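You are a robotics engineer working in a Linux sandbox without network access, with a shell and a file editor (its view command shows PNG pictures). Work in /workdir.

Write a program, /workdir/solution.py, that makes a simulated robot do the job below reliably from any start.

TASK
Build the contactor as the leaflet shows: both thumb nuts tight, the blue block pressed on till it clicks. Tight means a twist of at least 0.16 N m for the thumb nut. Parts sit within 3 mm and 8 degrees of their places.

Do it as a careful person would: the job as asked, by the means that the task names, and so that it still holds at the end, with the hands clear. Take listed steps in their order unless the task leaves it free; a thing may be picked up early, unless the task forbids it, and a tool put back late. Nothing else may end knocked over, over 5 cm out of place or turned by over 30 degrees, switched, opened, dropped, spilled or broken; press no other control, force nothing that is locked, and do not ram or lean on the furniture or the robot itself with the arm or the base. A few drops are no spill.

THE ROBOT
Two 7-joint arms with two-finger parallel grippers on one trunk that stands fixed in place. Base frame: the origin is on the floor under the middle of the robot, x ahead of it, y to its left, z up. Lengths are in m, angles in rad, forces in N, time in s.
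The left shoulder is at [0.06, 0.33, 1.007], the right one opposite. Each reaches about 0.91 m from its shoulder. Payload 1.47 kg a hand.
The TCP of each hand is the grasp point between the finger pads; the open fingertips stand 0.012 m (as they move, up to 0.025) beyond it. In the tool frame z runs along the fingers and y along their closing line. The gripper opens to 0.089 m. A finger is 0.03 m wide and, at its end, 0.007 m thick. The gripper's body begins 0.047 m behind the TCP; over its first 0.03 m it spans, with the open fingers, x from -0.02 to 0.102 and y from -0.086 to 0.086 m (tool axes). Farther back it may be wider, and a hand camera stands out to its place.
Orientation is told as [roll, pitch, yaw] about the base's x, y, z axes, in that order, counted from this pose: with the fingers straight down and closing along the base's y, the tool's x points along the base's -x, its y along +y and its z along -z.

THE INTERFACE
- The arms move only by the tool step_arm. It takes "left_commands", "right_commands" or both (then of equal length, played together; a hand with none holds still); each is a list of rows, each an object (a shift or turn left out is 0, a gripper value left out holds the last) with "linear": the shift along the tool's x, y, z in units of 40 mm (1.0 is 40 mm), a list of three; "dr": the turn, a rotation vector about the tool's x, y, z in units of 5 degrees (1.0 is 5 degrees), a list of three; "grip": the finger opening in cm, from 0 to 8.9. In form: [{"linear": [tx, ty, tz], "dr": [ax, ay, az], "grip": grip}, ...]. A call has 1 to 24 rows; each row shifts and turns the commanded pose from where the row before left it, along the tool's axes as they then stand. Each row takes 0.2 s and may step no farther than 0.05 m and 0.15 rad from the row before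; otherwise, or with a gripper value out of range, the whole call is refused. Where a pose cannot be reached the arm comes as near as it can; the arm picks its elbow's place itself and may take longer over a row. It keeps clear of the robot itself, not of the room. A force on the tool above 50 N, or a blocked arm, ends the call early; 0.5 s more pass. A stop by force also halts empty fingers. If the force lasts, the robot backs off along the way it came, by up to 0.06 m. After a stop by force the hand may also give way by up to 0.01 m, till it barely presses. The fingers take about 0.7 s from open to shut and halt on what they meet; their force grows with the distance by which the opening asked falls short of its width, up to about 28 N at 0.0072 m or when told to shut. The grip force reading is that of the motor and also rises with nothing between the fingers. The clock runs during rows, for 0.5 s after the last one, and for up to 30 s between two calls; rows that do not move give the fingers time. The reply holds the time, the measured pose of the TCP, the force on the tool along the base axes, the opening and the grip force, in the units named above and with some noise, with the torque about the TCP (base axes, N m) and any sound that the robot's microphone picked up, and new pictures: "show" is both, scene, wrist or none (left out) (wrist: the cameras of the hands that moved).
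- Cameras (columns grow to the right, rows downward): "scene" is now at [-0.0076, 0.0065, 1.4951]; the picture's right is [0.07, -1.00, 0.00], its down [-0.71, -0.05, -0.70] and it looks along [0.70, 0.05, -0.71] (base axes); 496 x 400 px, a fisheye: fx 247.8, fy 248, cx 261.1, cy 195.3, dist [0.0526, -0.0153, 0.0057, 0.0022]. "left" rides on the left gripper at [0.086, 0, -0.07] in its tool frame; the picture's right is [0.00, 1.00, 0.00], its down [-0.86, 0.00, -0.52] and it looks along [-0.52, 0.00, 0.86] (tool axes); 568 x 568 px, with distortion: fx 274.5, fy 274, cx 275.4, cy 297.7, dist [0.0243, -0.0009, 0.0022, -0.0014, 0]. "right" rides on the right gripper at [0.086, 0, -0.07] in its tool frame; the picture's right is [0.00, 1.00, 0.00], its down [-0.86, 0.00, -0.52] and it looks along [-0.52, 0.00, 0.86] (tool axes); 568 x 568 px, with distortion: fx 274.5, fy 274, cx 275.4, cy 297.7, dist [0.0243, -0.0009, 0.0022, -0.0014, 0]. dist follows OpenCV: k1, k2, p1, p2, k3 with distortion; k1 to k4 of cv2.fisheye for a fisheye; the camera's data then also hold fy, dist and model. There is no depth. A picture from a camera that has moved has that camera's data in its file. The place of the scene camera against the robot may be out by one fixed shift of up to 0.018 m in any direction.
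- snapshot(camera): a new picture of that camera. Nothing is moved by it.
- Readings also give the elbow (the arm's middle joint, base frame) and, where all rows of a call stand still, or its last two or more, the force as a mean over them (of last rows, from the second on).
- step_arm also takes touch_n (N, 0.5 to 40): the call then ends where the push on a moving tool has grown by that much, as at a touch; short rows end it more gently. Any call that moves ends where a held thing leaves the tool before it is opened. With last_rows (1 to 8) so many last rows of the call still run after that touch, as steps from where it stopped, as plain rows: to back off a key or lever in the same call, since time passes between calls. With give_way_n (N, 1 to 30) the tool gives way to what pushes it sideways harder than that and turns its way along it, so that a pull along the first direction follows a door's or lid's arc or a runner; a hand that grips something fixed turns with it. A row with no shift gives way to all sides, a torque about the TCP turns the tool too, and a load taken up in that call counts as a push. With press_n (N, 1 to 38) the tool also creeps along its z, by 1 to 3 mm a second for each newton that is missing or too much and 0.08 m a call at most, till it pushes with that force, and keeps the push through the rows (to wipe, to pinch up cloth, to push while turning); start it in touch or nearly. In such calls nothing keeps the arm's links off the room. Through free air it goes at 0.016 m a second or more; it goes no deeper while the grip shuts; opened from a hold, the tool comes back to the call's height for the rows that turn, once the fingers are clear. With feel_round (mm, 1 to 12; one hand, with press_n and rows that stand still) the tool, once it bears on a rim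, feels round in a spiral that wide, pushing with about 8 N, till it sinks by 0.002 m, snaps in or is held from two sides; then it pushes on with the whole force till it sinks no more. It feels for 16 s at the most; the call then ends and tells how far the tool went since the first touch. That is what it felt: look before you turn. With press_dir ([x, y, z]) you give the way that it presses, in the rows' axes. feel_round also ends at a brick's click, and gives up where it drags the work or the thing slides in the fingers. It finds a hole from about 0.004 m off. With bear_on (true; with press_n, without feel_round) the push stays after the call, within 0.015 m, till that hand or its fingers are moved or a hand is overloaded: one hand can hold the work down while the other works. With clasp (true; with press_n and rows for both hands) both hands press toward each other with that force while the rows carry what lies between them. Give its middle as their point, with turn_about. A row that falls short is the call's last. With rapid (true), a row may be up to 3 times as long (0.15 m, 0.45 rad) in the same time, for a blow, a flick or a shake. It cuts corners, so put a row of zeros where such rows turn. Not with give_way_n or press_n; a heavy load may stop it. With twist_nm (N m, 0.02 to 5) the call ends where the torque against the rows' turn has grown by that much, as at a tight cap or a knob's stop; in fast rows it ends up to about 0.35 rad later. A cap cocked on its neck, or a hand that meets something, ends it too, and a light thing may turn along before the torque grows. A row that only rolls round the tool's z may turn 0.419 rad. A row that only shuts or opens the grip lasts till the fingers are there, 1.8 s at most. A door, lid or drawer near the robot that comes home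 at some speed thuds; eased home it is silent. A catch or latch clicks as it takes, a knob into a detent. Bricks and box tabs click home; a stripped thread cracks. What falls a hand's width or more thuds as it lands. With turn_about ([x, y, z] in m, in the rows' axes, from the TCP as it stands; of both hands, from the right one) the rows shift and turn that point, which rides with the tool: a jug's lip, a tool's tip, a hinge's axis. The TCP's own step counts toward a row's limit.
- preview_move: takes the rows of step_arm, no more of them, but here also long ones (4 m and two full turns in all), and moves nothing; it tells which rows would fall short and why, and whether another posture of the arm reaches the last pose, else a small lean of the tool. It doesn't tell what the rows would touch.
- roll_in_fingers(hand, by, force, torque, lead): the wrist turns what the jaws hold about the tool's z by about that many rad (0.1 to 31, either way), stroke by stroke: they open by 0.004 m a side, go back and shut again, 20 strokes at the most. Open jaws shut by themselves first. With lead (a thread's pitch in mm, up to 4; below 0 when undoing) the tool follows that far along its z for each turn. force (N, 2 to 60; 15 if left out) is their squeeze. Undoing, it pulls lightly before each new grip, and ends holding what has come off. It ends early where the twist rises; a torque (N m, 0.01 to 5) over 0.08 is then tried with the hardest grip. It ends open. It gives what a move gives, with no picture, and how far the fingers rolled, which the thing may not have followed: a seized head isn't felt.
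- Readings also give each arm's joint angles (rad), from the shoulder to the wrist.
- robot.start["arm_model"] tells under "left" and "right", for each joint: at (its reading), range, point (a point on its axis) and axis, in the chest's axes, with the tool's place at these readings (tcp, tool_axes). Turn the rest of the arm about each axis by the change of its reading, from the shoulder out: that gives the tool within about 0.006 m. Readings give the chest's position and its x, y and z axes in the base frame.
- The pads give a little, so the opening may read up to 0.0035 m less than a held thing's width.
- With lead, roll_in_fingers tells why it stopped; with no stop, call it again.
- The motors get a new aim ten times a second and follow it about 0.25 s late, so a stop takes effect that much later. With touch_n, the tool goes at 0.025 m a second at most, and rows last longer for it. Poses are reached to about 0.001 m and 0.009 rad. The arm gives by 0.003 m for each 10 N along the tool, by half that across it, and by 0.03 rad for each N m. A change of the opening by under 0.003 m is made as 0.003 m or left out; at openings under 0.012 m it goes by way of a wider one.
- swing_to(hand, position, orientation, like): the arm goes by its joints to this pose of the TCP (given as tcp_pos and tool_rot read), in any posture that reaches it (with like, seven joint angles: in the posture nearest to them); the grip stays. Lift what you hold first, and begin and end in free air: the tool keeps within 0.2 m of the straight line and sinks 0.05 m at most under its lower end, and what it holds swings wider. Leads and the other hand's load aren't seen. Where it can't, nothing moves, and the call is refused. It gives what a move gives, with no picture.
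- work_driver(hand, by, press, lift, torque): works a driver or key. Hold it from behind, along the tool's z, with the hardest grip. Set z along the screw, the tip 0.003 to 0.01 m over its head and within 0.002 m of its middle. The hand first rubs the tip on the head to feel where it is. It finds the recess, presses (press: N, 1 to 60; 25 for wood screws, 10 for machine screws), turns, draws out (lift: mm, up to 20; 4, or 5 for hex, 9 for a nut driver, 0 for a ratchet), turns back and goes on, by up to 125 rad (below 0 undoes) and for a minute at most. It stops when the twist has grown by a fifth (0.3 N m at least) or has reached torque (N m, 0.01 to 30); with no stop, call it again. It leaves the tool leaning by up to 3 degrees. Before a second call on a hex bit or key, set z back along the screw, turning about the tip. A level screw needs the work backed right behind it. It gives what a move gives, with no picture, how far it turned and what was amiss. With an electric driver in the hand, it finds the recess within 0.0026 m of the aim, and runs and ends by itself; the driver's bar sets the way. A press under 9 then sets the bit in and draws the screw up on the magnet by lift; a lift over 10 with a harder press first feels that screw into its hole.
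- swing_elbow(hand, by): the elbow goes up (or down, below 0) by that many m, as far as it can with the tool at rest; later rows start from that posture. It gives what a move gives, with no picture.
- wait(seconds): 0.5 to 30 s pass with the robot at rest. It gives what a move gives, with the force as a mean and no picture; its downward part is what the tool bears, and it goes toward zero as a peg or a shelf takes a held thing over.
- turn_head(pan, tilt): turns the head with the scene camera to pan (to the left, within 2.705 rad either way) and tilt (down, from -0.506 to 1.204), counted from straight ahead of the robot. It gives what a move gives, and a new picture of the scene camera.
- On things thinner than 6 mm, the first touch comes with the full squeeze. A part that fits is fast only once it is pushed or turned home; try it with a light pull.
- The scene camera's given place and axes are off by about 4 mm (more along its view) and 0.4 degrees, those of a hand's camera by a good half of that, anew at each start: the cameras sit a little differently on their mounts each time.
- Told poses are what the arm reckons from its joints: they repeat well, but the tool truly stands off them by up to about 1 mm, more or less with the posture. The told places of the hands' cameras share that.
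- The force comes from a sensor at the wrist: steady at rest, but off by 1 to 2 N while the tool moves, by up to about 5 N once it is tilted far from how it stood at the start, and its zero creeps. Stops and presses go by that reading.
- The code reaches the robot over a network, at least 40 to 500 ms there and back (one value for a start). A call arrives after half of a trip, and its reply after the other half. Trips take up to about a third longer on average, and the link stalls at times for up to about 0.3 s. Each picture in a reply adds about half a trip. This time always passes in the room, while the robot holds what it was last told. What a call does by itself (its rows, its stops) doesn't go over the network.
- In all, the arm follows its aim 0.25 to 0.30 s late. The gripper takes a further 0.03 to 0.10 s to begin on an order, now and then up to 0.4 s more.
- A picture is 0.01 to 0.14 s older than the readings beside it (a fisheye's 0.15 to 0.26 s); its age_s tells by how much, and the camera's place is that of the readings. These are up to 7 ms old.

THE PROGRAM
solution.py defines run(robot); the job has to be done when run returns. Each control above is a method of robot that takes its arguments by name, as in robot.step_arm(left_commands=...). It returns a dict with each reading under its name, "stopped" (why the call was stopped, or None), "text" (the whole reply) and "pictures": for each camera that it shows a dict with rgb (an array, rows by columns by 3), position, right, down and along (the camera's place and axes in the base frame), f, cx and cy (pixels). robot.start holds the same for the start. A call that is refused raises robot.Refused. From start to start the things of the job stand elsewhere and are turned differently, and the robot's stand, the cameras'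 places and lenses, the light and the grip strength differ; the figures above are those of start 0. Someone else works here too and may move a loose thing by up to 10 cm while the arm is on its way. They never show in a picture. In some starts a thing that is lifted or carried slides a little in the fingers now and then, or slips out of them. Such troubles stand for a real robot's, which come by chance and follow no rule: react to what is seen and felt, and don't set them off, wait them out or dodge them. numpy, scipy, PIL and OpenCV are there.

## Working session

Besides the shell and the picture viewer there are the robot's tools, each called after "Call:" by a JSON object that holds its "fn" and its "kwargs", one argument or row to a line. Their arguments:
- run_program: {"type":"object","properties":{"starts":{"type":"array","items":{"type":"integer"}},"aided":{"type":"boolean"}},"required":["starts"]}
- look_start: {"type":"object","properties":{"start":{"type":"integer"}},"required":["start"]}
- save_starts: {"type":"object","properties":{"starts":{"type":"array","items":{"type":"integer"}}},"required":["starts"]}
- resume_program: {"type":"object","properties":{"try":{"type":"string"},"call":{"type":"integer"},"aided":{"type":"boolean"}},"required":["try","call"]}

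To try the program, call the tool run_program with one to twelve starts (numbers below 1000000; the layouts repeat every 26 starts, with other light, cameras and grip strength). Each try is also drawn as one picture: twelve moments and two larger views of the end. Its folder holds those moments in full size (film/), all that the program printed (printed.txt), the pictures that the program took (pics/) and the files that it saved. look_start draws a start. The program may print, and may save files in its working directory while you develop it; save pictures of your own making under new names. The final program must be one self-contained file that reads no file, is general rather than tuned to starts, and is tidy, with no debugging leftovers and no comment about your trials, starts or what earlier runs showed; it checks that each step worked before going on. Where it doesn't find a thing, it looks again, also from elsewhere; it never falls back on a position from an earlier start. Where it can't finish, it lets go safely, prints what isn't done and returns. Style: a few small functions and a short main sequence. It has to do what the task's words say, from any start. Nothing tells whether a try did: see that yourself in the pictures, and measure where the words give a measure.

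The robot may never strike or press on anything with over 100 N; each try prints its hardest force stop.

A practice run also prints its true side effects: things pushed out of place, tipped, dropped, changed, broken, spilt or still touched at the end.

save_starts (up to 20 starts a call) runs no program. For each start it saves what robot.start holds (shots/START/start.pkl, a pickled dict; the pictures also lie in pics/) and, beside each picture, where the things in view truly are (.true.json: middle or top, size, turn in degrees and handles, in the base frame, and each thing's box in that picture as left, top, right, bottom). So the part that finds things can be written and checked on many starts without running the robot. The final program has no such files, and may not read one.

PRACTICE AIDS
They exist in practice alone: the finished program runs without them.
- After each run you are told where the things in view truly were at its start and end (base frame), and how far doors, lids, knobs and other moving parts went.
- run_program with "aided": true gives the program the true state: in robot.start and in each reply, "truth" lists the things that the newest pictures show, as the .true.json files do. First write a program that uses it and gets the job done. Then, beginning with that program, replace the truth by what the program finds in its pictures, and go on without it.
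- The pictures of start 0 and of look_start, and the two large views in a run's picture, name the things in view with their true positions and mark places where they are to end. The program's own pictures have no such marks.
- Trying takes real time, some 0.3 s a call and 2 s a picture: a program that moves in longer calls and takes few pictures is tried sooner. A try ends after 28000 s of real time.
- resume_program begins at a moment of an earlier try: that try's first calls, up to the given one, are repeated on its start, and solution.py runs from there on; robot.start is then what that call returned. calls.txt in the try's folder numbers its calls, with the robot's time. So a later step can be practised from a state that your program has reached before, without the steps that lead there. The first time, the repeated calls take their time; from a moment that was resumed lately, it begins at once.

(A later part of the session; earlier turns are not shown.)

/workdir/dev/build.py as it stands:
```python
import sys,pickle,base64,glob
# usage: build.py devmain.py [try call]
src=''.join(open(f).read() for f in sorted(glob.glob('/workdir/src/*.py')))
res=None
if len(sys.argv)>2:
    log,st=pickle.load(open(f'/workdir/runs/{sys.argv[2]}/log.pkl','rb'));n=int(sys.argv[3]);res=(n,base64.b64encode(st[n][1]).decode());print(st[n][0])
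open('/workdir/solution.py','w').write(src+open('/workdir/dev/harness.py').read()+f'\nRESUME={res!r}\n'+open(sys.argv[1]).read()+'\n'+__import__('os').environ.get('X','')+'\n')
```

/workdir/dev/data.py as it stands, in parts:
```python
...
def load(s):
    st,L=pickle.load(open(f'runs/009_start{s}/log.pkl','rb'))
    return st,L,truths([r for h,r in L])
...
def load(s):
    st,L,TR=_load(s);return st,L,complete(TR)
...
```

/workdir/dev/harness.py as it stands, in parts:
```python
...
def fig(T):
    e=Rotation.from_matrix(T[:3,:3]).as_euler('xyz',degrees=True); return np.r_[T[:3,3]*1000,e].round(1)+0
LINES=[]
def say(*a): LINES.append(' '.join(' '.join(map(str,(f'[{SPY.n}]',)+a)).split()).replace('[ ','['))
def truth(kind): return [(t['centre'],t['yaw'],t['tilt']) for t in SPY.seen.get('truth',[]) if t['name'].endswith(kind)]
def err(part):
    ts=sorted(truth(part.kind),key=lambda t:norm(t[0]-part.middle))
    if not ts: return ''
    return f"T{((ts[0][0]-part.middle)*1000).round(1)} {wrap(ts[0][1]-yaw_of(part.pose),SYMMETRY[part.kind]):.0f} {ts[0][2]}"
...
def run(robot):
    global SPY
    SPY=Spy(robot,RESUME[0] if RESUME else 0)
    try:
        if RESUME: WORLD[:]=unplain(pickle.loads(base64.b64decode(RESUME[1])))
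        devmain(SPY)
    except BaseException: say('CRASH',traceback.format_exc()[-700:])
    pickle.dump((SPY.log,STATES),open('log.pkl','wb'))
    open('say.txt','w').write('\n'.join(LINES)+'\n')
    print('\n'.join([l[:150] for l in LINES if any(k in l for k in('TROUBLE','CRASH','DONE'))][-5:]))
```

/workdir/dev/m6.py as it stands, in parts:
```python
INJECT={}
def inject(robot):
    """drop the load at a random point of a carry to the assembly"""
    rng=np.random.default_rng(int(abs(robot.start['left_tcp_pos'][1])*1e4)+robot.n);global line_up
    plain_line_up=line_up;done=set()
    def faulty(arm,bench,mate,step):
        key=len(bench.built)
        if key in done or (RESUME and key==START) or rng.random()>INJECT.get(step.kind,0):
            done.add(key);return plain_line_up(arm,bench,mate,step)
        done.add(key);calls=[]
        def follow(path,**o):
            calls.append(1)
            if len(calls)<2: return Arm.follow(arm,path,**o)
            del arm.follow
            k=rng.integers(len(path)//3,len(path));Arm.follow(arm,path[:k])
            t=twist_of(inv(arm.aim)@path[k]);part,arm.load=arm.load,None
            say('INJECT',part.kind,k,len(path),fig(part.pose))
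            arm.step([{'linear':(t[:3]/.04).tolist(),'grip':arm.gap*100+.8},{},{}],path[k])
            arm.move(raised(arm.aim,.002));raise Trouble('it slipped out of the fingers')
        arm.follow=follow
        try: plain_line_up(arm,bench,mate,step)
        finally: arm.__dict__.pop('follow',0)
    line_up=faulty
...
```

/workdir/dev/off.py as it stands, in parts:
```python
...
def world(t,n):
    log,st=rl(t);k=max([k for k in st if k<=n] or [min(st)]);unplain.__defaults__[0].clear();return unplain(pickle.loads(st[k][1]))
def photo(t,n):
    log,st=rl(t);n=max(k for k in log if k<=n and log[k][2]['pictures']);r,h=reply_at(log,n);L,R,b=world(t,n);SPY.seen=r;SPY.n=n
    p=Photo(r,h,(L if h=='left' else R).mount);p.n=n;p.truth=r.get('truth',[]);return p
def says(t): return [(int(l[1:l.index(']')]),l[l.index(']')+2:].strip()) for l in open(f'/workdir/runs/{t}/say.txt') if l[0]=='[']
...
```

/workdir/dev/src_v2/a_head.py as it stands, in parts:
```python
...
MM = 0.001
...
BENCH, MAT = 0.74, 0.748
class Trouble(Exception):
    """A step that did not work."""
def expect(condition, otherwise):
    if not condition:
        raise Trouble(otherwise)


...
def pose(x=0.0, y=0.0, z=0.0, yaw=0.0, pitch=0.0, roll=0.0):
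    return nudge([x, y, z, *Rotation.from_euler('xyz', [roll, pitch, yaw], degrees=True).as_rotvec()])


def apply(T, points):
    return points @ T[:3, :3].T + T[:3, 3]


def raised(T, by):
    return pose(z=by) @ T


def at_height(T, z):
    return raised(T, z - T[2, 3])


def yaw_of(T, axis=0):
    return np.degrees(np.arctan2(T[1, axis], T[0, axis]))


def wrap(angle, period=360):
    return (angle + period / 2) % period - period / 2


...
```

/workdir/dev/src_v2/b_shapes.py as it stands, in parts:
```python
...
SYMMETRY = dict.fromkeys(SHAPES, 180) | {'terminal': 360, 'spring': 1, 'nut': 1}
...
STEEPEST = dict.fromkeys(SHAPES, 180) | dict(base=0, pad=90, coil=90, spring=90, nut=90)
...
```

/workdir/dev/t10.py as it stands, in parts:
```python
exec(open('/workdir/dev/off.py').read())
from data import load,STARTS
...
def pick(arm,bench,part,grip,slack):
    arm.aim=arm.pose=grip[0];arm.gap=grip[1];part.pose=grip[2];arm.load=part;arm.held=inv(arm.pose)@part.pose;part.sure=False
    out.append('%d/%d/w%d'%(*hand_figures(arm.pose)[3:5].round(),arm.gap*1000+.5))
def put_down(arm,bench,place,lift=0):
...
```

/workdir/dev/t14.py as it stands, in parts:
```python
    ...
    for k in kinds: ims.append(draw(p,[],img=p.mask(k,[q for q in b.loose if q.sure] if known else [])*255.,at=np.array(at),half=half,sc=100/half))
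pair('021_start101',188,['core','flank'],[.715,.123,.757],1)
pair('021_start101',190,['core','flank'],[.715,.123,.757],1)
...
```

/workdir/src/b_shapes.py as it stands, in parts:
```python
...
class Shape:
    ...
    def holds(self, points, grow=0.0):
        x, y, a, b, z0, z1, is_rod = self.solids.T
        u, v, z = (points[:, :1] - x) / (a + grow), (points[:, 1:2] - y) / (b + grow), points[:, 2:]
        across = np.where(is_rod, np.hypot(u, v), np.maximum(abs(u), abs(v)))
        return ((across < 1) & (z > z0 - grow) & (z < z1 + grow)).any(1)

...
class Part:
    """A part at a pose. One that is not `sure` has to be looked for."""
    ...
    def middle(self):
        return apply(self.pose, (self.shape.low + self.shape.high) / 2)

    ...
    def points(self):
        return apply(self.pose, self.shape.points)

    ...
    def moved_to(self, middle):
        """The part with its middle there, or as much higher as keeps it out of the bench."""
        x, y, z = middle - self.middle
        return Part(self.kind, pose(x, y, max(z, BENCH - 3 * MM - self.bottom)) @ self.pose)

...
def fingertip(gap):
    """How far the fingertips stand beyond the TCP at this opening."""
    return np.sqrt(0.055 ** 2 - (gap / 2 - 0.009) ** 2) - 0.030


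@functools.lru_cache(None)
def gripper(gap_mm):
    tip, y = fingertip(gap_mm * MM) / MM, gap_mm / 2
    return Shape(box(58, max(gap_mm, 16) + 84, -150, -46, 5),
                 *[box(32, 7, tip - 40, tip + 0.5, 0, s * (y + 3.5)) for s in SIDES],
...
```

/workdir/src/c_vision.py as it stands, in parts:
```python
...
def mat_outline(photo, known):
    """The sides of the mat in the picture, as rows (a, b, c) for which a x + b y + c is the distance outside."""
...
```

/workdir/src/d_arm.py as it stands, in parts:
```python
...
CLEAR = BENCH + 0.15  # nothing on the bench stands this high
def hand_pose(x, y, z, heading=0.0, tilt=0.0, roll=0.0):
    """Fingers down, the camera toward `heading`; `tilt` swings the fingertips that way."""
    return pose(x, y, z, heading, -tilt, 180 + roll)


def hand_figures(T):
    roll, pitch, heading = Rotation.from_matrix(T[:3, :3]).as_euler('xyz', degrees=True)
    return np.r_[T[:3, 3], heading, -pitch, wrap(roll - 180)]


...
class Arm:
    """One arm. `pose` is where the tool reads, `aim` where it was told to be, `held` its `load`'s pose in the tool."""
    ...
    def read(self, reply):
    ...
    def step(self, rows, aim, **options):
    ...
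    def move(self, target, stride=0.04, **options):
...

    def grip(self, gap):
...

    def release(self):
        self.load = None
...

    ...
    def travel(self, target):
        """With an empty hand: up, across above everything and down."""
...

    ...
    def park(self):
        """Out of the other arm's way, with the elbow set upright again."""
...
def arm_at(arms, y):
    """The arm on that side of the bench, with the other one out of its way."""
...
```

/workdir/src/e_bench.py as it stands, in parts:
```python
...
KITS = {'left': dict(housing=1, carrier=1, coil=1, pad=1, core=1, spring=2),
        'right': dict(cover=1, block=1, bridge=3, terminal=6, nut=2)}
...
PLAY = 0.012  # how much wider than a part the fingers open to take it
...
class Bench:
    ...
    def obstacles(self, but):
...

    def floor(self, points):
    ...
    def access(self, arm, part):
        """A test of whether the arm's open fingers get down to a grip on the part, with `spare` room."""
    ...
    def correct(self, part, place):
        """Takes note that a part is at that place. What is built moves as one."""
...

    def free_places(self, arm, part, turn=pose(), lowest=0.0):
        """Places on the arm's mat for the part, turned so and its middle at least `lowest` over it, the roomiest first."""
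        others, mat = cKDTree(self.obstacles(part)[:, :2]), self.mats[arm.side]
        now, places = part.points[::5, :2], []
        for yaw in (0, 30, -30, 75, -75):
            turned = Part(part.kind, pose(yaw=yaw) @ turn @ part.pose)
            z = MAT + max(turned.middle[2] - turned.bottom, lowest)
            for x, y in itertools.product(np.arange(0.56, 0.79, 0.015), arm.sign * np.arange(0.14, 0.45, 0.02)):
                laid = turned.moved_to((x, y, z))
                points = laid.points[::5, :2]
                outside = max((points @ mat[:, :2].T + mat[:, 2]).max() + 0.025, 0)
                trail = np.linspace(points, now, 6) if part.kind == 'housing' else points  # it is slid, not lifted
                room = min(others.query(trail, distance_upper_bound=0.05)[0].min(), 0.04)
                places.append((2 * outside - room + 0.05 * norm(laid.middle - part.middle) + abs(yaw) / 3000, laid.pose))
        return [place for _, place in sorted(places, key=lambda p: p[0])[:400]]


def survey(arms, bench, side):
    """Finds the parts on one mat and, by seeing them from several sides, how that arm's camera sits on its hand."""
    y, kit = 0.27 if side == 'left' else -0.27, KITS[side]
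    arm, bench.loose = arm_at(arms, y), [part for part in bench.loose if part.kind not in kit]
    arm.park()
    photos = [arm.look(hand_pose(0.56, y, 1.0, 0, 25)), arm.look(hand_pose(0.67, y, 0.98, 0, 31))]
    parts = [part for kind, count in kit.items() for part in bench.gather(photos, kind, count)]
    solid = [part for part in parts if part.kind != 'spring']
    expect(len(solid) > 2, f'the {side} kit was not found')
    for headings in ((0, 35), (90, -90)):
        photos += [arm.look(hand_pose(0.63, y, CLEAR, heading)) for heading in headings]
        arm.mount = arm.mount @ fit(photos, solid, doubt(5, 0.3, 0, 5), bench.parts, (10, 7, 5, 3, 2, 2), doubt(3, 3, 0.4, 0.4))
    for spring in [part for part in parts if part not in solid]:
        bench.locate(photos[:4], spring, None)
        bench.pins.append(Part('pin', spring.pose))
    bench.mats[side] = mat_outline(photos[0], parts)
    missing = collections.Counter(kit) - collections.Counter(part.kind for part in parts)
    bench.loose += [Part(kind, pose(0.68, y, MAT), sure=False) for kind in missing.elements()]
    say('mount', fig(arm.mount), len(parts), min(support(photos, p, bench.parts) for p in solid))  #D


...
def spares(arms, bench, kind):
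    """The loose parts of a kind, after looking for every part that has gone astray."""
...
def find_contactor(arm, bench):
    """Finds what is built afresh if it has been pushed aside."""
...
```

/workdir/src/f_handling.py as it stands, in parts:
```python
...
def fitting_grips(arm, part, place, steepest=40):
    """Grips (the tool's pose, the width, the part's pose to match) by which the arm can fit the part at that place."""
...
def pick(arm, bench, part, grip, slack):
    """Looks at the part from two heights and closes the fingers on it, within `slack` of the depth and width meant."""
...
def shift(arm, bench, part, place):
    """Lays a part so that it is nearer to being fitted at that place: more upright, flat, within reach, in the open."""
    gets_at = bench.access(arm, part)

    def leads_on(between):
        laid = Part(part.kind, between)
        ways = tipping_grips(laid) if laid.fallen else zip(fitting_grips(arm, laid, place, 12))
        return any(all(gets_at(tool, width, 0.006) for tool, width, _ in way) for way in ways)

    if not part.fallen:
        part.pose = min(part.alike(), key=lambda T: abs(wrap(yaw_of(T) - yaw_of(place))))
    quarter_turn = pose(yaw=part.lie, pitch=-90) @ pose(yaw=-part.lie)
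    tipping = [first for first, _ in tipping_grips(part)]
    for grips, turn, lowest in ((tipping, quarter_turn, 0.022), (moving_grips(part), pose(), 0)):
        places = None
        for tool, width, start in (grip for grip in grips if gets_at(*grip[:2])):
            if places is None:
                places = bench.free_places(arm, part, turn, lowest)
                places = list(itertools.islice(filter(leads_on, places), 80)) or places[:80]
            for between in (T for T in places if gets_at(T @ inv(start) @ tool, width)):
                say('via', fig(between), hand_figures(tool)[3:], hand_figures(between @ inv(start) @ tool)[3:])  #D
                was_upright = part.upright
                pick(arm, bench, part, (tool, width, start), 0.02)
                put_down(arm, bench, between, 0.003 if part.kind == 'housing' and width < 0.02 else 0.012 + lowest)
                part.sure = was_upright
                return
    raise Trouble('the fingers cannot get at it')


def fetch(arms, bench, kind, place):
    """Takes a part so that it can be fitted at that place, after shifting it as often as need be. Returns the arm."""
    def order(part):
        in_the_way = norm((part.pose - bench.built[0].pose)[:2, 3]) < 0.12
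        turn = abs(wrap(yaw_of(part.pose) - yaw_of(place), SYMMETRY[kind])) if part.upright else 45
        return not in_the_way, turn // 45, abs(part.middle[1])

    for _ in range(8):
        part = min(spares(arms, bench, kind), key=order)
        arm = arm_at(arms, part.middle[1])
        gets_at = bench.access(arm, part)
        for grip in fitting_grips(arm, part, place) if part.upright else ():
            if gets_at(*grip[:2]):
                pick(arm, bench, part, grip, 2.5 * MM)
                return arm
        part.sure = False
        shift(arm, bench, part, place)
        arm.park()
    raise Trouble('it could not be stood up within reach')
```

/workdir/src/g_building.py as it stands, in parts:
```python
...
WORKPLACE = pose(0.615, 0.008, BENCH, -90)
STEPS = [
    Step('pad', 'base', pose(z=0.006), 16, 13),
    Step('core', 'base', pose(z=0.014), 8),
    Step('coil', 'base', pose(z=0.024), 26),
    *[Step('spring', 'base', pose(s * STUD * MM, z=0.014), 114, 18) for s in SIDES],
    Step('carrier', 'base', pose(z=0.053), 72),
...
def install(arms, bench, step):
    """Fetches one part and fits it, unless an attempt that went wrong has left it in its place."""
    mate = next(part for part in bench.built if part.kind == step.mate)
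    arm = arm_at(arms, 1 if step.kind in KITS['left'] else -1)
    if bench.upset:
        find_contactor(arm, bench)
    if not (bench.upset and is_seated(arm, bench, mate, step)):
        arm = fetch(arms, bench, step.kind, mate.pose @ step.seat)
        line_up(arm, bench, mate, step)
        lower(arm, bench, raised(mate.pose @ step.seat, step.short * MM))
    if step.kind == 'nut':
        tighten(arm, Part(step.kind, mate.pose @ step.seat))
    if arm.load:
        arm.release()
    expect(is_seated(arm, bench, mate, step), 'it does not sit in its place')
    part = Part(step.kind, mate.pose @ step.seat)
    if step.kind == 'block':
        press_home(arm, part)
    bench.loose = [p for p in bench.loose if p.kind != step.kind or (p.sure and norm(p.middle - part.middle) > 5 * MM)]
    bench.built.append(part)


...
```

```bash
cd /workdir && python - <<'E'
from dev.sub import sub
s=open('src/e_bench.py').read();a=s.index('    def free_places');b=s.index('def survey')
s=s[:a]+'''    def free_places(self, arm, part, turn=pose(), lowest=0.0):
        """Level places on the arm's side for the part, turned so and its middle at least `lowest` up, the roomiest first."""
        others, mat = cKDTree(self.obstacles(part)[:, :2]), self.mats[arm.side]
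        now, places = part.points[::5, :2], []
        for yaw in (0, 30, -30, 75, -75):
            turned = Part(part.kind, pose(yaw=yaw) @ turn @ pose(*-part.middle) @ part.pose)
            footprint, height = turned.points[::5, :2], max(-turned.bottom, lowest)
            for at in itertools.product(np.arange(0.56, 0.79, 0.015), arm.sign * np.arange(0.02, 0.53, 0.02)):
                outside = ((footprint + at) @ mat[:, :2].T + mat[:, 2]).max(1)
                if outside.max() < -0.01 or outside.min() > 0.02:
                    trail = np.linspace(footprint + at, now, 6 if part.kind == 'housing' else 1)  # that is slid, not lifted
                    room = min(others.query(trail, distance_upper_bound=0.05)[0].min(), 0.04, max(-outside.max(), -0.02))
                    place = pose(*at, height + (MAT if outside.max() < 0 else BENCH)) @ turned.pose
                    places.append((0.05 * norm(at - part.middle[:2]) + abs(yaw) / 3000 - room, place))
        return [place for _, place in sorted(places, key=lambda p: p[0])]


'''+s[b:]
open('src/e_bench.py','w').write(s)
sub('e_bench.py',"""                    room = min(others.query(trail, distance_upper_bound=0.05)[0].min(), 0.04, max(-outside.max(), -0.02))
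                    place = pose(*at, height + (MAT if outside.max() < 0 else BENCH)) @ turned.pose
                    places.append((0.05 * norm(at - part.middle[:2]) + abs(yaw) / 3000 - room, place))
""","""                    room = others.query(trail, distance_upper_bound=0.05)[0].min(1).clip(0, 0.04)
                    cost = outside.max().clip(-0.03, 0.02) + 0.05 * norm(at - now.mean(0)) + abs(yaw) / 3000 - room.min()
                    if room[0] > 0.012:
                        places.append((cost, pose(*at, height + (MAT if outside.max() < 0 else BENCH)) @ turned.pose))
""")
sub('f_handling.py','''                part.sure = was_upright
                return
    raise Trouble('the fingers cannot get at it')
''','''                part.sure = was_upright
                return True
    return False


def slide_contactor(arm, bench, place):
    """Slides what is built across the bench, by the end of its housing."""
    base = bench.built[0]
    on_base = hand_pose(-0.058 * arm.sign, 0, 0.068 + fingertip(0.058), 90 + 90 * arm.sign)
    arm.travel(at_height(base.pose @ on_base, CLEAR + 0.025))
    arm.grip(0.058 + PLAY)
    arm.travel(base.pose @ on_base)
    arm.grip(0)
    arm.move(place @ on_base, 0.004, touch_n=20)
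    bench.correct(base, at_height(pose(*apply(arm.pose, inv(on_base)[:3, 3]), yaw_of(place)), BENCH))
    arm.release()
    find_contactor(arm, bench)
''')
sub('f_handling.py','''"""Lays a part so that it is nearer to being fitted at that place: more upright, flat, within reach, in the open."""''','''"""Whether a part could be laid nearer to being fitted at that place: more upright, within reach, in the open."""''')
s=open('src/f_handling.py').read();a=s.index('def fetch')
s=s[:a]+'''def fetch(arms, bench, kind, mate, seat):
    """Takes a part so that it can be fitted on that seat, after shifting it as often as need be. Returns the arm."""
    def order(part):
        in_the_way = norm((part.pose - base.pose)[:2, 3]) < 0.12
        turn = abs(wrap(yaw_of(part.pose) - yaw_of(mate.pose @ seat), SYMMETRY[kind])) if part.upright else 45
        return not in_the_way, turn // 45, abs(part.middle[1])

    base, housed = bench.built[0], any(part.kind == 'housing' for part in bench.built)
    for _ in range(8):
        part = min(spares(arms, bench, kind), key=order)
        arm, displaced = arm_at(arms, part.middle[1]), norm((base.pose - WORKPLACE)[:2, 3]) > 0.025
        gets_at = bench.access(arm, part)
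        grips = [grip for grip in fitting_grips(arm, part, mate.pose @ seat) if part.upright and gets_at(*grip[:2])]
        if grips and not (housed and displaced and order(part)[0] == 0):
            if housed and displaced:
                slide_contactor(arm, bench, WORKPLACE)
            pick(arm, bench, part, grips[0], 2.5 * MM)
            return arm
        if not shift(arm, bench, part, mate.pose @ seat):
            part.sure = False
            expect(housed and not displaced, 'the fingers cannot get at it')
            slide_contactor(arm, bench, pose(0.06 * np.sign(base.middle[0] - part.middle[0])) @ WORKPLACE)
        arm.park()
    raise Trouble('it could not be stood up within reach')
'''
open('src/f_handling.py','w').write(s)
sub('g_building.py',"fetch(arms, bench, step.kind, mate.pose @ step.seat)","fetch(arms, bench, step.kind, mate, step.seat)")
sub('f_handling.py',"in_the_way = norm((part.pose - base.pose)[:2, 3]) < 0.12","in_the_way = norm((part.pose - WORKPLACE)[:2, 3]) < 0.12")
E
```

```text
(no output)
```

```bash
cd /workdir && cat > dev/t16.py <<'E'
exec(open('/workdir/dev/off.py').read())
import multiprocessing
# random fallen poses round the assembly -> plan only
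def pick(arm,bench,part,grip,slack):
    arm.aim=arm.pose=grip[0];arm.gap=grip[1];part.pose=grip[2];arm.load=part;arm.held=inv(arm.pose)@part.pose;part.sure=False
    out.append('%d/%d/w%d'%(*hand_figures(arm.pose)[3:5].round(),arm.gap*1000+.5))
def put_down(arm,bench,place,lift=0):
    arm.load.pose=place if arm.load.kind=='housing' else Part(arm.load.kind,place).pose;out.append('>%d,%d'%(*arm.load.middle[:2]*1000,))
    p=arm.load;p.pose=raised(p.pose,bench.floor(p.middle[None])[0]-p.bottom);arm.load=None
def spares(arms,bench,kind): return [P]
def slide_contactor(arm,bench,place): bench.correct(bench.built[0],place);out.append('SLIDE')
Arm.park=lambda s:0
def job(a):
    global out,P
    kind,seed=a;rng=np.random.default_rng(seed);t='021_start'+str(rng.choice([31,44,104,111]))
    n=[n for n,l in says(t) if l.startswith('===== '+('nut' if kind=='block' else kind))][-1];L,R,b=world(t,n);out=[]
    step=next(s for s in STEPS if s.kind==kind);mate=next(p for p in b.built if p.kind==step.mate);P=next(p for p in b.loose if p.kind==kind)
    sg=1 if kind in KITS['left'] else -1
    while 1:
        q=Part(kind,pose(yaw=rng.uniform(0,360))@pose(roll=rng.choice([0,90,180][:STEEPEST[kind]//90+1-(kind in('core','carrier','pad'))])))
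        xy=rng.uniform(.55,.8),sg*rng.uniform(-.05,.25);q=q.moved_to((*xy,1));q.pose=raised(q.pose,b.floor(q.points).max()-q.bottom)
        if not any(o.shape.holds(apply(inv(o.pose),q.points),.002).any() or q.shape.holds(apply(inv(q.pose),o.points),.002).any() for o in b.parts if o is not P): break
    P.pose=q.pose;t0=time.time()
    try: fetch([L,R],b,kind,mate,step.seat);ok=1
    except Trouble as e: ok=0
    return kind,ok,'SLIDE' in out,sum(o[0]=='>' for o in out),time.time()-t0,f'{seed}:{fig(q.pose).round()} '+' '.join(out[:7])
kinds=sys.argv[1].split(',')
with multiprocessing.Pool(2) as pool: R=pool.map(job,[(k,s) for k in kinds for s in range(int(sys.argv[2]))],1)
for k in kinds:
    r=[x for x in R if x[0]==k];print(k,'ok',sum(x[1] for x in r),'slides',sum(x[2] for x in r),'shifts %.1f'%np.mean([x[3] for x in r]),'max %.0fs'%max(x[4] for x in r))
    for x in [x for x in r if not x[1]][:3]: print('   ',' '.join(x[5].split()))
E
export OMP_NUM_THREADS=1 OPENBLAS_NUM_THREADS=1; time python dev/t16.py pad,core,coil,spring,carrier,housing,terminal,bridge,cover,nut,block 20
```

```text
multiprocessing.pool.RemoteTraceback: 
"""
Traceback (most recent call last):
  File "/workdir/dev/t16.py", line 24, in job
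    try: fetch([L,R],b,kind,mate,step.seat);ok=1
         ~~~~~^^^^^^^^^^^^^^^^^^^^^^^^^^^^^
  File "<string>", line 991, in fetch
  File "<string>", line 947, in shift
  File "<string>", line 739, in free_places
KeyError: 'left'
"""

The above exception was the direct cause of the following exception:

Traceback (most recent call last):
  File "/workdir/dev/t16.py", line 28, in <module>
    with multiprocessing.Pool(2) as pool: R=pool.map(job,[(k,s) for k in kinds for s in range(int(sys.argv[2]))],1)
                                            ~~~~~~~~^^^^^^^^^^^^^^^^^^^^^^^^^^^^^^^^^^^^^^^^^^^^^^^^^^^^^^^^^^^^^^^
KeyError: 'left'

real	0m19.619s
user	0m33.202s
sys	0m3.471s
```

```bash
cd /workdir && python - <<'E'
s=open('dev/t16.py').read()
s=s.replace("def job(a):","""@functools.lru_cache(None)
def mats(t):
    log,st=rl(t);ns=[n for n in log if log[n][2]['pictures']];return {h:mat_outline(photo(t,n),world(t,0)[2].loose) for h,n in zip(KITS,(ns[0],ns[6]))}
def job(a):""").replace("world(t,n);out=[]","world(t,n);out=[];b.mats=mats(t)")
open('dev/t16.py','w').write(s)
E
export OMP_NUM_THREADS=1 OPENBLAS_NUM_THREADS=1; time timeout 570 python dev/t16.py pad,core,coil,spring,carrier,housing,terminal,bridge,cover,nut,block 14 2>&1 | tail -40
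```

```text
pad ok 14 slides 0 shifts 0.1 max 2s
core ok 14 slides 0 shifts 1.1 max 2s
coil ok 14 slides 0 shifts 1.3 max 4s
spring ok 14 slides 0 shifts 1.1 max 3s
carrier ok 13 slides 0 shifts 1.6 max 4s
    4:[ 796. -51. 749. 90. 0. -176.] 4/30/w51 >785,-20 4/30/w51 >785,-20 4/30/w51 >785,-20 4/30/w51
housing ok 14 slides 0 shifts 0.1 max 1s
terminal ok 14 slides 0 shifts 1.6 max 6s
bridge ok 14 slides 0 shifts 1.3 max 4s
cover ok 14 slides 0 shifts 0.4 max 1s
nut ok 14 slides 2 shifts 1.2 max 5s
block ok 14 slides 2 shifts 1.6 max 6s
real	1m41.672s
user	3m18.615s
sys	0m0.427s
```

```bash
cd /workdir && python - <<'E'
from dev.sub import sub
sub('e_bench.py',"np.arange(0.02, 0.53, 0.02)","np.arange(-0.03, 0.56, 0.02)")
sub('f_handling.py',"""                places = list(itertools.islice(filter(leads_on, places), 80)) or places[:80]
""","""                for_other_arm = (T for T in places if arm.sign * Part(part.kind, T).middle[1] < 0)
                places = list(itertools.islice(filter(leads_on, places), 150)) or list(for_other_arm)
""")
s=open('dev/m6.py').read()
s=s.replace("    plain_line_up=line_up;done=set()\n","    plain_line_up=line_up;done=set();INJECT=INJECTS[rng.integers(len(INJECTS))];say('PLAN',INJECT)\n").replace("INJECT={}\n","INJECTS=[{}]\n")
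open('dev/m6.py','w').write(s)
s=open('dev/harness.py').read()
s=s.replace("say('CRASH',traceback.format_exc()[-700:])","say('CRASH',repr(sys.exc_info()[1])[:90],'' if isinstance(sys.exc_info()[1],Trouble) else traceback.format_exc()[-700:])").replace("[l[:150] for l in LINES if any(k in l for k in('TROUBLE','CRASH','DONE'))][-5:]","[l[:110] for l in LINES if any(k in l for k in('CRASH','DONE'))]")
open('dev/harness.py','w').write(s)
E
cat > dev/tr.py <<'E'
import glob,sys,re
# compact trouble list per try
for f in sorted(glob.glob(f'/workdir/runs/{sys.argv[1]}_*/say.txt')):
    o=[];inj=0
    for l in open(f):
        n=l.split()[0][1:-1];w=l.split()
        if 'INJECT' in l: o.append(f'\b| {n} +{w[2]}');inj=1
        elif 'TROUBLE slide' in l: o.append(f'{n} slide')
        elif 'TROUBLE' in l:
            if not inj: o.append(f'{n} {w[2][:4]} '+re.sub(r'\b(the|it|fingers|its|is|was|has|of|in)\b ?','',' '.join(w[3:]))[:22].strip())
            inj=0
        elif 'DONE' in l or 'CRASH' in l: o.append(n+' '+w[1])
    print(f.split('/')[3][9:]+':',', '.join(o).replace(', \b',' ').replace('\b',''))
E
X="E=dict(pad=1,core=1,coil=1,spring=.7,carrier=1,housing=.7);Lt=dict(terminal=.6,bridge=.7,cover=.7,nut=.8,block=1);INJECTS=[E,Lt]" python dev/build.py dev/m6.py; python -c "import solution"; rm -rf __pycache__
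```

```text
(no output)
```

Call:
{"fn": "run_program", "kwargs": {
  "starts": [31,32,44,46,47,100,102,104,106,108],
  "aided": true
}}

```text
start 31: the program ran to its end; ended at 3152 s after 1573 calls; force stops 0; side effects: none; picture: runs/023_start31/film.png
truly, at the start (base frame, m): contactor base middle [0.717, -0.002, 0.804], turned -84.0 degrees; buffer pad middle [0.627, 0.188, 0.752], turned -78.0 degrees; magnet core middle [0.701, 0.203, 0.766], turned -78.0 degrees; contactor coil middle [0.615, 0.318, 0.76], turned -78.0 degrees; return spring middle [0.703, 0.311, 0.77], turned -78.0 degrees; armature carrier middle [0.777, 0.255, 0.774], turned -78.0 degrees; contactor housing middle [0.847, 0.331, 0.788], turned -78.0 degrees; copper terminal middle [0.578, -0.19, 0.754], turned 90.0 degrees; copper terminal middle [0.662, -0.191, 0.754], turned -90.0 degrees; contact bridge middle [0.734, -0.191, 0.752], turned -90.0 degrees; copper terminal middle [0.577, -0.24, 0.754], turned 90.0 degrees; copper terminal middle [0.662, -0.241, 0.754], turned -90.0 degrees; contact bridge middle [0.733, -0.241, 0.752], turned -90.0 degrees; copper terminal middle [0.577, -0.29, 0.754], turned 90.0 degrees; copper terminal middle [0.661, -0.291, 0.754], turned -90.0 degrees; contact bridge middle [0.733, -0.291, 0.752], turned -90.0 degrees
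truly, at the end (base frame, m): contactor base middle [0.616, 0.007, 0.804], turned -90.0 degrees; contactor housing middle [0.616, 0.008, 0.786], turned -89.0 degrees; arc cover middle [0.688, -0.064, 0.769], turned -107.0 degrees; thumb nut middle [0.648, -0.351, 0.755], turned -90.0 degrees; thumb nut middle [0.647, -0.411, 0.755], turned -90.0 degrees; auxiliary block middle [0.737, -0.381, 0.764], turned -90.0 degrees; kitting board middle [0.708, -0.301, 0.744], turned -90.0 degrees; kitting board middle [0.736, 0.277, 0.751], turned -78.0 degrees
[1573] CRASH Trouble('it was not found')

start 32: the program ran to its end; ended at 2805 s after 1615 calls; force stops 0; side effects: none; picture: runs/023_start32/film.png
truly, at the start (base frame, m): contactor base middle [0.761, -0.03, 0.804], turned -107.0 degrees; buffer pad middle [0.589, 0.278, 0.752], turned -104.0 degrees; magnet core middle [0.662, 0.26, 0.766], turned -104.0 degrees; contactor coil middle [0.635, 0.401, 0.76], turned -104.0 degrees; return spring middle [0.724, 0.404, 0.77], turned -104.0 degrees; return spring middle [0.712, 0.356, 0.77], turned -104.0 degrees; armature carrier middle [0.753, 0.273, 0.774], turned -104.0 degrees; contactor housing middle [0.85, 0.311, 0.788], turned -104.0 degrees; copper terminal middle [0.584, -0.193, 0.754], turned 85.0 degrees; copper terminal middle [0.668, -0.201, 0.754], turned -95.0 degrees; contact bridge middle [0.739, -0.208, 0.752], turned -95.0 degrees; copper terminal middle [0.579, -0.243, 0.754], turned 85.0 degrees; copper terminal middle [0.663, -0.251, 0.754], turned -95.0 degrees; contact bridge middle [0.735, -0.258, 0.752], turned -95.0 degrees; copper terminal middle [0.575, -0.293, 0.754], turned 85.0 degrees; copper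 terminal middle [0.659, -0.301, 0.754], turned -95.0 degrees
truly, at the end (base frame, m): contactor base middle [0.614, 0.009, 0.804], turned -91.0 degrees; contactor housing middle [0.614, 0.008, 0.786], turned -91.0 degrees; arc cover middle [0.82, -0.07, 0.769], turned -98.0 degrees; thumb nut middle [0.64, -0.359, 0.755], turned -95.0 degrees; thumb nut middle [0.635, -0.419, 0.755], turned -95.0 degrees; auxiliary block middle [0.727, -0.397, 0.764], turned -95.0 degrees; kitting board middle [0.704, -0.315, 0.744], turned -95.0 degrees; kitting board middle [0.725, 0.307, 0.751], turned -104.0 degrees
[1615] CRASH Trouble('it was not found')

start 44: the program ran to its end; ended at 3483 s after 1477 calls; force stops 0; side effects: none; picture: runs/023_start44/film.png
truly, at the start (base frame, m): contactor base middle [0.79, 0.004, 0.804], turned -66.0 degrees; buffer pad middle [0.623, 0.216, 0.752], turned -75.0 degrees; magnet core middle [0.695, 0.235, 0.766], turned -75.0 degrees; contactor coil middle [0.604, 0.346, 0.76], turned -75.0 degrees; return spring middle [0.68, 0.392, 0.77], turned -75.0 degrees; return spring middle [0.693, 0.343, 0.77], turned -75.0 degrees; armature carrier middle [0.769, 0.291, 0.774], turned -75.0 degrees; contactor housing middle [0.836, 0.37, 0.788], turned -75.0 degrees; copper terminal middle [0.562, -0.215, 0.754], turned 92.0 degrees; copper terminal middle [0.646, -0.213, 0.754], turned -88.0 degrees; contact bridge middle [0.718, -0.211, 0.752], turned -88.0 degrees; copper terminal middle [0.563, -0.265, 0.754], turned 92.0 degrees; copper terminal middle [0.648, -0.263, 0.754], turned -88.0 degrees; contact bridge middle [0.719, -0.261, 0.752], turned -88.0 degrees; copper terminal middle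 [0.564, -0.315, 0.754], turned 92.0 degrees; copper terminal middle [0.649, -0.313, 0.754], turned -88.0 degrees
truly, at the end (base frame, m): contactor base middle [0.615, 0.008, 0.804], turned -90.0 degrees; armature carrier middle [0.615, 0.008, 0.82], turned -90.0 degrees; contactor housing middle [0.615, 0.008, 0.786], turned -90.0 degrees; copper terminal middle [0.59, 0.042, 0.824], turned 90.0 degrees; copper terminal middle [0.576, -0.231, 0.755], turned -22.0 degrees; contact bridge middle [0.718, -0.211, 0.752], turned -88.0 degrees; contact bridge middle [0.719, -0.261, 0.752], turned -88.0 degrees; copper terminal middle [0.647, -0.241, 0.752], turned 0.0 degrees; contact bridge middle [0.721, -0.311, 0.752], turned -88.0 degrees; arc cover middle [0.816, -0.318, 0.769], turned -88.0 degrees; thumb nut middle [0.637, -0.373, 0.755], turned -88.0 degrees; thumb nut middle [0.639, -0.433, 0.755], turned -88.0 degrees; auxiliary block middle [0.728, -0.4, 0.764], turned -88.0 degrees; kitting board middle [0.696, -0.321, 0.744], turned -88.0 degrees; kitting board middle [0.727, 0.311, 0.751], turned -75.0 degrees
[1477] CRASH Trouble('it could not be stood up within reach')

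start 46: the program ran to its end; ended at 3038 s after 1585 calls; force stops 0; side effects: none; picture: runs/023_start46/film.png
truly, at the start (base frame, m): contactor base middle [0.794, 0.02, 0.804], turned -97.0 degrees; buffer pad middle [0.593, 0.241, 0.752], turned -99.0 degrees; magnet core middle [0.667, 0.229, 0.766], turned -99.0 degrees; contactor coil middle [0.628, 0.367, 0.76], turned -99.0 degrees; return spring middle [0.708, 0.329, 0.77], turned -99.0 degrees; armature carrier middle [0.756, 0.251, 0.774], turned -99.0 degrees; contactor housing middle [0.85, 0.297, 0.788], turned -99.0 degrees; copper terminal middle [0.585, -0.16, 0.754], turned 92.0 degrees; copper terminal middle [0.67, -0.156, 0.754], turned -88.0 degrees; contact bridge middle [0.742, -0.154, 0.752], turned -88.0 degrees; copper terminal middle [0.587, -0.21, 0.754], turned 92.0 degrees; copper terminal middle [0.672, -0.206, 0.754], turned -88.0 degrees; contact bridge middle [0.744, -0.204, 0.752], turned -88.0 degrees; copper terminal middle [0.589, -0.26, 0.754], turned 92.0 degrees; copper terminal middle [0.674, -0.256, 0.754], turned -88.0 degrees; contact bridge middle [0.746, -0.254, 0.752], turned -88.0 degrees
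truly, at the end (base frame, m): contactor base middle [0.615, 0.008, 0.804], turned -90.0 degrees; armature carrier middle [0.615, 0.008, 0.82], turned -90.0 degrees; contactor housing middle [0.615, 0.008, 0.786], turned -90.0 degrees; copper terminal middle [0.606, -0.231, 0.755], turned 26.0 degrees; copper terminal middle [0.67, -0.156, 0.754], turned -88.0 degrees; contact bridge middle [0.742, -0.154, 0.752], turned -88.0 degrees; copper terminal middle [0.59, 0.041, 0.824], turned 90.0 degrees; copper terminal middle [0.672, -0.206, 0.754], turned -88.0 degrees; contact bridge middle [0.744, -0.204, 0.752], turned -88.0 degrees; copper terminal middle [0.674, -0.256, 0.754], turned -88.0 degrees; contact bridge middle [0.746, -0.254, 0.752], turned -88.0 degrees; arc cover middle [0.841, -0.26, 0.769], turned -88.0 degrees; thumb nut middle [0.663, -0.317, 0.755], turned -88.0 degrees; thumb nut middle [0.666, -0.377, 0.755], turned -88.0 degrees; auxiliary block middle [0.754, -0.343, 0.764], turned -88.0 degrees; kitting board middle [0.727, 0.286, 0.751], turned -99.0 degrees
[1585] CRASH Trouble('it could not be stood up within reach')

start 47: the program ran to its end; ended at 2115 s after 961 calls; force stops 0; side effects: none; picture: runs/023_start47/film.png
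truly, at the start (base frame, m): contactor base middle [0.746, 0.015, 0.804], turned -113.0 degrees; buffer pad middle [0.619, 0.211, 0.752], turned -78.0 degrees; magnet core middle [0.693, 0.227, 0.766], turned -78.0 degrees; contactor coil middle [0.606, 0.342, 0.76], turned -78.0 degrees; return spring middle [0.684, 0.384, 0.77], turned -78.0 degrees; armature carrier middle [0.768, 0.28, 0.774], turned -78.0 degrees; contactor housing middle [0.838, 0.356, 0.788], turned -78.0 degrees; copper terminal middle [0.586, -0.207, 0.754], turned 95.0 degrees; copper terminal middle [0.67, -0.2, 0.754], turned -85.0 degrees; contact bridge middle [0.742, -0.194, 0.752], turned -85.0 degrees; copper terminal middle [0.59, -0.257, 0.754], turned 95.0 degrees; copper terminal middle [0.674, -0.25, 0.754], turned -85.0 degrees; contact bridge middle [0.746, -0.244, 0.752], turned -85.0 degrees; copper terminal middle [0.594, -0.307, 0.754], turned 95.0 degrees; copper terminal middle [0.679, -0.3, 0.754], turned -85.0 degrees; contact bridge middle [0.75, -0.294, 0.752], turned -85.0 degrees
truly, at the end (base frame, m): contactor base middle [0.615, 0.008, 0.804], turned -90.0 degrees; magnet core middle [0.615, 0.008, 0.772], turned 89.0 degrees; contactor coil middle [0.615, 0.008, 0.777], turned -91.0 degrees; return spring middle [0.615, 0.071, 0.776], turned -47.0 degrees; armature carrier middle [0.768, 0.28, 0.774], turned -78.0 degrees; contactor housing middle [0.838, 0.356, 0.788], turned -78.0 degrees; copper terminal middle [0.586, -0.207, 0.754], turned 95.0 degrees; copper terminal middle [0.67, -0.2, 0.754], turned -85.0 degrees; contact bridge middle [0.742, -0.194, 0.752], turned -85.0 degrees; copper terminal middle [0.59, -0.257, 0.754], turned 95.0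 degrees; copper terminal middle [0.674, -0.25, 0.754], turned -85.0 degrees; contact bridge middle [0.746, -0.244, 0.752], turned -85.0 degrees; copper terminal middle [0.594, -0.307, 0.754], turned 95.0 degrees; copper terminal middle [0.679, -0.3, 0.754], turned -85.0 degrees; contact bridge middle [0.75, -0.294, 0.752], turned -85.0 degrees; arc cover middle [0.846, -0.296, 0.769], turned -85.0 degrees
[961] CRASH Trouble('it does not sit in its place')

start 100: the program ran to its end; ended at 2861 s after 1230 calls; force stops 0; side effects: none; picture: runs/023_start100/film.png
truly, at the start (base frame, m): contactor base middle [0.714, -0.028, 0.804], turned -89.0 degrees; buffer pad middle [0.601, 0.21, 0.752], turned -85.0 degrees; magnet core middle [0.676, 0.217, 0.766], turned -85.0 degrees; contactor coil middle [0.604, 0.341, 0.76], turned -85.0 degrees; return spring middle [0.686, 0.374, 0.77], turned -85.0 degrees; return spring middle [0.691, 0.324, 0.77], turned -85.0 degrees; armature carrier middle [0.757, 0.26, 0.774], turned -85.0 degrees; contactor housing middle [0.836, 0.328, 0.788], turned -85.0 degrees; copper terminal middle [0.59, -0.199, 0.754], turned 85.0 degrees; copper terminal middle [0.674, -0.207, 0.754], turned -95.0 degrees; contact bridge middle [0.746, -0.214, 0.752], turned -95.0 degrees; copper terminal middle [0.585, -0.249, 0.754], turned 85.0 degrees; copper terminal middle [0.67, -0.257, 0.754], turned -95.0 degrees; contact bridge middle [0.741, -0.263, 0.752], turned -95.0 degrees; copper terminal middle [0.581, -0.298, 0.754], turned 85.0 degrees; copper terminal middle [0.665, -0.306, 0.754], turned -95.0 degrees
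truly, at the end (base frame, m): contactor base middle [0.62, -0.193, 0.812], turned -90.0 degrees; armature carrier middle [0.621, -0.193, 0.828], turned -90.0 degrees; contactor housing middle [0.621, -0.194, 0.794], turned -90.0 degrees; copper terminal middle [0.596, -0.16, 0.832], turned 90.0 degrees; copper terminal middle [0.646, -0.228, 0.832], turned -90.0 degrees; copper terminal middle [0.596, -0.194, 0.832], turned 90.0 degrees; copper terminal middle [0.646, -0.16, 0.832], turned -90.0 degrees; copper terminal middle [0.596, -0.228, 0.832], turned 91.0 degrees; copper terminal middle [0.646, -0.194, 0.832], turned -90.0 degrees; arc cover middle [0.62, -0.193, 0.847], turned -90.0 degrees; thumb nut middle [0.62, -0.131, 0.869], turned -25.0 degrees; thumb nut middle [0.62, -0.255, 0.873], turned 44.0 degrees; auxiliary block middle [0.733, -0.403, 0.764], turned -95.0 degrees; kitting board middle [0.71, -0.321, 0.744], turned -95.0 degrees; kitting board middle [0.719, 0.287, 0.751], turned -85.0 degrees
[1230] CRASH Trouble('the contactor was not found')

start 102: the program ran to its end; ended at 2397 s after 1246 calls; force stops 0; side effects: none; picture: runs/023_start102/film.png
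truly, at the start (base frame, m): contactor base middle [0.76, -0.01, 0.804], turned -71.0 degrees; buffer pad middle [0.594, 0.195, 0.752], turned -88.0 degrees; magnet core middle [0.669, 0.198, 0.766], turned -88.0 degrees; contactor coil middle [0.604, 0.326, 0.76], turned -88.0 degrees; return spring middle [0.69, 0.304, 0.77], turned -88.0 degrees; armature carrier middle [0.753, 0.237, 0.774], turned -88.0 degrees; contactor housing middle [0.835, 0.3, 0.788], turned -88.0 degrees; copper terminal middle [0.594, -0.176, 0.754], turned 81.0 degrees; copper terminal middle [0.678, -0.19, 0.754], turned -99.0 degrees; contact bridge middle [0.749, -0.202, 0.752], turned -99.0 degrees; copper terminal middle [0.586, -0.226, 0.754], turned 81.0 degrees; copper terminal middle [0.67, -0.239, 0.754], turned -99.0 degrees; contact bridge middle [0.74, -0.251, 0.752], turned -99.0 degrees; copper terminal middle [0.578, -0.275, 0.754], turned 81.0 degrees; copper terminal middle [0.662, -0.289, 0.754], turned -99.0 degrees; contact bridge middle [0.732, -0.3, 0.752], turned -99.0 degrees
truly, at the end (base frame, m): contactor base middle [0.614, 0.009, 0.804], turned -90.0 degrees; armature carrier middle [0.614, 0.01, 0.82], turned -89.0 degrees; contactor housing middle [0.614, 0.009, 0.786], turned -89.0 degrees; copper terminal middle [0.59, -0.025, 0.824], turned 91.0 degrees; copper terminal middle [0.64, -0.025, 0.824], turned -89.0 degrees; contact bridge middle [0.614, 0.043, 0.838], turned -89.0 degrees; copper terminal middle [0.589, 0.043, 0.824], turned 91.0 degrees; copper terminal middle [0.638, 0.044, 0.824], turned -89.0 degrees; copper terminal middle [0.59, 0.008, 0.824], turned 91.0 degrees; copper terminal middle [0.638, 0.009, 0.824], turned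 -89.0 degrees; arc cover middle [0.754, -0.269, 0.769], turned -99.0 degrees; thumb nut middle [0.639, -0.346, 0.755], turned -99.0 degrees; auxiliary block middle [0.723, -0.39, 0.764], turned -99.0 degrees; kitting board middle [0.706, -0.306, 0.744], turned -99.0 degrees; kitting board middle [0.717, 0.265, 0.751], turned -88.0 degrees; leaflet middle [1.016, 0.044, 0.873], turned -91.0 degrees
[1246] CRASH Trouble('the arm does not reach there')

start 104: the program ran to its end; ended at 2121 s after 1068 calls; force stops 0; side effects: none; picture: runs/023_start104/film.png
truly, at the start (base frame, m): contactor base middle [0.739, 0.01, 0.804], turned -92.0 degrees; buffer pad middle [0.599, 0.22, 0.752], turned -81.0 degrees; magnet core middle [0.673, 0.232, 0.766], turned -81.0 degrees; contactor coil middle [0.593, 0.35, 0.76], turned -81.0 degrees; return spring middle [0.673, 0.389, 0.77], turned -81.0 degrees; return spring middle [0.681, 0.34, 0.77], turned -81.0 degrees; armature carrier middle [0.751, 0.281, 0.774], turned -81.0 degrees; contactor housing middle [0.825, 0.354, 0.788], turned -81.0 degrees; copper terminal middle [0.59, -0.225, 0.754], turned 97.0 degrees; copper terminal middle [0.674, -0.215, 0.754], turned -83.0 degrees; contact bridge middle [0.745, -0.207, 0.752], turned -83.0 degrees; copper terminal middle [0.596, -0.275, 0.754], turned 97.0 degrees; copper terminal middle [0.68, -0.265, 0.754], turned -83.0 degrees; contact bridge middle [0.751, -0.256, 0.752], turned -83.0 degrees; copper terminal middle [0.602, -0.325, 0.754], turned 97.0 degrees; copper terminal middle [0.686, -0.314, 0.754], turned -83.0 degrees
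truly, at the end (base frame, m): contactor base middle [0.616, 0.008, 0.804], turned -90.0 degrees; magnet core middle [0.616, 0.008, 0.772], turned -90.0 degrees; contactor coil middle [0.616, 0.008, 0.777], turned -90.0 degrees; armature carrier middle [0.751, 0.281, 0.774], turned -81.0 degrees; contactor housing middle [0.825, 0.354, 0.788], turned -81.0 degrees; copper terminal middle [0.59, -0.225, 0.754], turned 97.0 degrees; copper terminal middle [0.674, -0.215, 0.754], turned -83.0 degrees; contact bridge middle [0.745, -0.207, 0.752], turned -83.0 degrees; copper terminal middle [0.596, -0.275, 0.754], turned 97.0 degrees; copper terminal middle [0.68, -0.265, 0.754], turned -83.0 degrees; contact bridge middle [0.751, -0.256, 0.752], turned -83.0 degrees; copper terminal middle [0.602, -0.325, 0.754], turned 97.0 degrees; copper terminal middle [0.686, -0.314, 0.754], turned -83.0 degrees; contact bridge middle [0.757, -0.306, 0.752], turned -83.0 degrees; arc cover middle [0.853, -0.304, 0.769], turned -83.0 degrees; thumb nut middle [0.68, -0.376, 0.755], turned -83.0 degrees
[1068] CRASH Trouble('the fingers cannot get at it')

start 106: the program ran to its end; ended at 1685 s after 1018 calls; force stops 0; side effects: none; picture: runs/023_start106/film.png
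truly, at the start (base frame, m): contactor base middle [0.718, -0.009, 0.804], turned -63.0 degrees; buffer pad middle [0.611, 0.178, 0.752], turned -79.0 degrees; magnet core middle [0.685, 0.191, 0.766], turned -79.0 degrees; contactor coil middle [0.602, 0.308, 0.76], turned -79.0 degrees; return spring middle [0.681, 0.348, 0.77], turned -79.0 degrees; armature carrier middle [0.762, 0.241, 0.774], turned -79.0 degrees; contactor housing middle [0.835, 0.316, 0.788], turned -79.0 degrees; copper terminal middle [0.556, -0.175, 0.754], turned 93.0 degrees; copper terminal middle [0.64, -0.171, 0.754], turned -87.0 degrees; contact bridge middle [0.712, -0.167, 0.752], turned -87.0 degrees; copper terminal middle [0.558, -0.225, 0.754], turned 93.0 degrees; copper terminal middle [0.643, -0.221, 0.754], turned -87.0 degrees; contact bridge middle [0.714, -0.217, 0.752], turned -87.0 degrees; copper terminal middle [0.561, -0.275, 0.754], turned 93.0 degrees; copper terminal middle [0.645, -0.271, 0.754], turned -87.0 degrees; contact bridge middle [0.717, -0.267, 0.752], turned -87.0 degrees
truly, at the end (base frame, m): contactor base middle [0.615, 0.009, 0.804], turned -90.0 degrees; magnet core middle [0.615, 0.008, 0.772], turned -90.0 degrees; contactor coil middle [0.615, 0.008, 0.777], turned -90.0 degrees; return spring middle [0.69, 0.299, 0.77], turned -79.0 degrees; armature carrier middle [0.762, 0.241, 0.774], turned -79.0 degrees; contactor housing middle [0.835, 0.316, 0.788], turned -79.0 degrees; copper terminal middle [0.556, -0.175, 0.754], turned 93.0 degrees; copper terminal middle [0.64, -0.171, 0.754], turned -87.0 degrees; contact bridge middle [0.712, -0.167, 0.752], turned -87.0 degrees; copper terminal middle [0.558, -0.225, 0.754],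 turned 93.0 degrees; copper terminal middle [0.643, -0.221, 0.754], turned -87.0 degrees; contact bridge middle [0.714, -0.217, 0.752], turned -87.0 degrees; copper terminal middle [0.561, -0.275, 0.754], turned 93.0 degrees; copper terminal middle [0.645, -0.271, 0.754], turned -87.0 degrees; contact bridge middle [0.717, -0.267, 0.752], turned -87.0 degrees; arc cover middle [0.812, -0.273, 0.769], turned -87.0 degrees
[1018] CRASH Trouble('it was not found')

start 108: the program ran to its end; ended at 617 s after 243 calls; force stops 0; side effects: none; picture: runs/023_start108/film.png
truly, at the start (base frame, m): contactor base middle [0.74, -0.011, 0.804], turned -75.0 degrees; buffer pad middle [0.583, 0.228, 0.752], turned -97.0 degrees; magnet core middle [0.657, 0.219, 0.766], turned -97.0 degrees; contactor coil middle [0.614, 0.355, 0.76], turned -97.0 degrees; return spring middle [0.702, 0.369, 0.77], turned -97.0 degrees; armature carrier middle [0.746, 0.243, 0.774], turned -97.0 degrees; contactor housing middle [0.838, 0.291, 0.788], turned -97.0 degrees; copper terminal middle [0.568, -0.191, 0.754], turned 87.0 degrees; copper terminal middle [0.652, -0.196, 0.754], turned -93.0 degrees; contact bridge middle [0.724, -0.2, 0.752], turned -93.0 degrees; copper terminal middle [0.565, -0.241, 0.754], turned 87.0 degrees; copper terminal middle [0.649, -0.246, 0.754], turned -93.0 degrees; contact bridge middle [0.721, -0.25, 0.752], turned -93.0 degrees; copper terminal middle [0.562, -0.291, 0.754], turned 87.0 degrees; copper terminal middle [0.646, -0.296, 0.754], turned -93.0 degrees; contact bridge middle [0.718, -0.3, 0.752], turned -93.0 degrees
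truly, at the end (base frame, m): contactor base middle [0.613, 0.009, 0.804], turned -90.0 degrees; buffer pad middle [0.613, 0.009, 0.75], turned -90.0 degrees; magnet core middle [0.675, 0.007, 0.758], turned -91.0 degrees; contactor coil middle [0.614, 0.355, 0.76], turned -97.0 degrees; return spring middle [0.702, 0.369, 0.77], turned -97.0 degrees; return spring middle [0.695, 0.32, 0.77], turned -97.0 degrees; armature carrier middle [0.746, 0.243, 0.774], turned -97.0 degrees; contactor housing middle [0.838, 0.291, 0.788], turned -97.0 degrees; copper terminal middle [0.568, -0.191, 0.754], turned 87.0 degrees; copper terminal middle [0.652, -0.196, 0.754], turned -93.0 degrees; contact bridge middle [0.724, -0.2, 0.752], turned -93.0 degrees; copper terminal middle [0.565, -0.241, 0.754], turned 87.0 degrees; copper terminal middle [0.649, -0.246, 0.754], turned -93.0 degrees; contact bridge middle [0.721, -0.25, 0.752], turned -93.0 degrees; copper terminal middle [0.562, -0.291, 0.754], turned 87.0 degrees; copper terminal middle [0.646, -0.296, 0.754], turned -93.0 degrees
[243] CRASH Trouble('the arm does not reach there')
```

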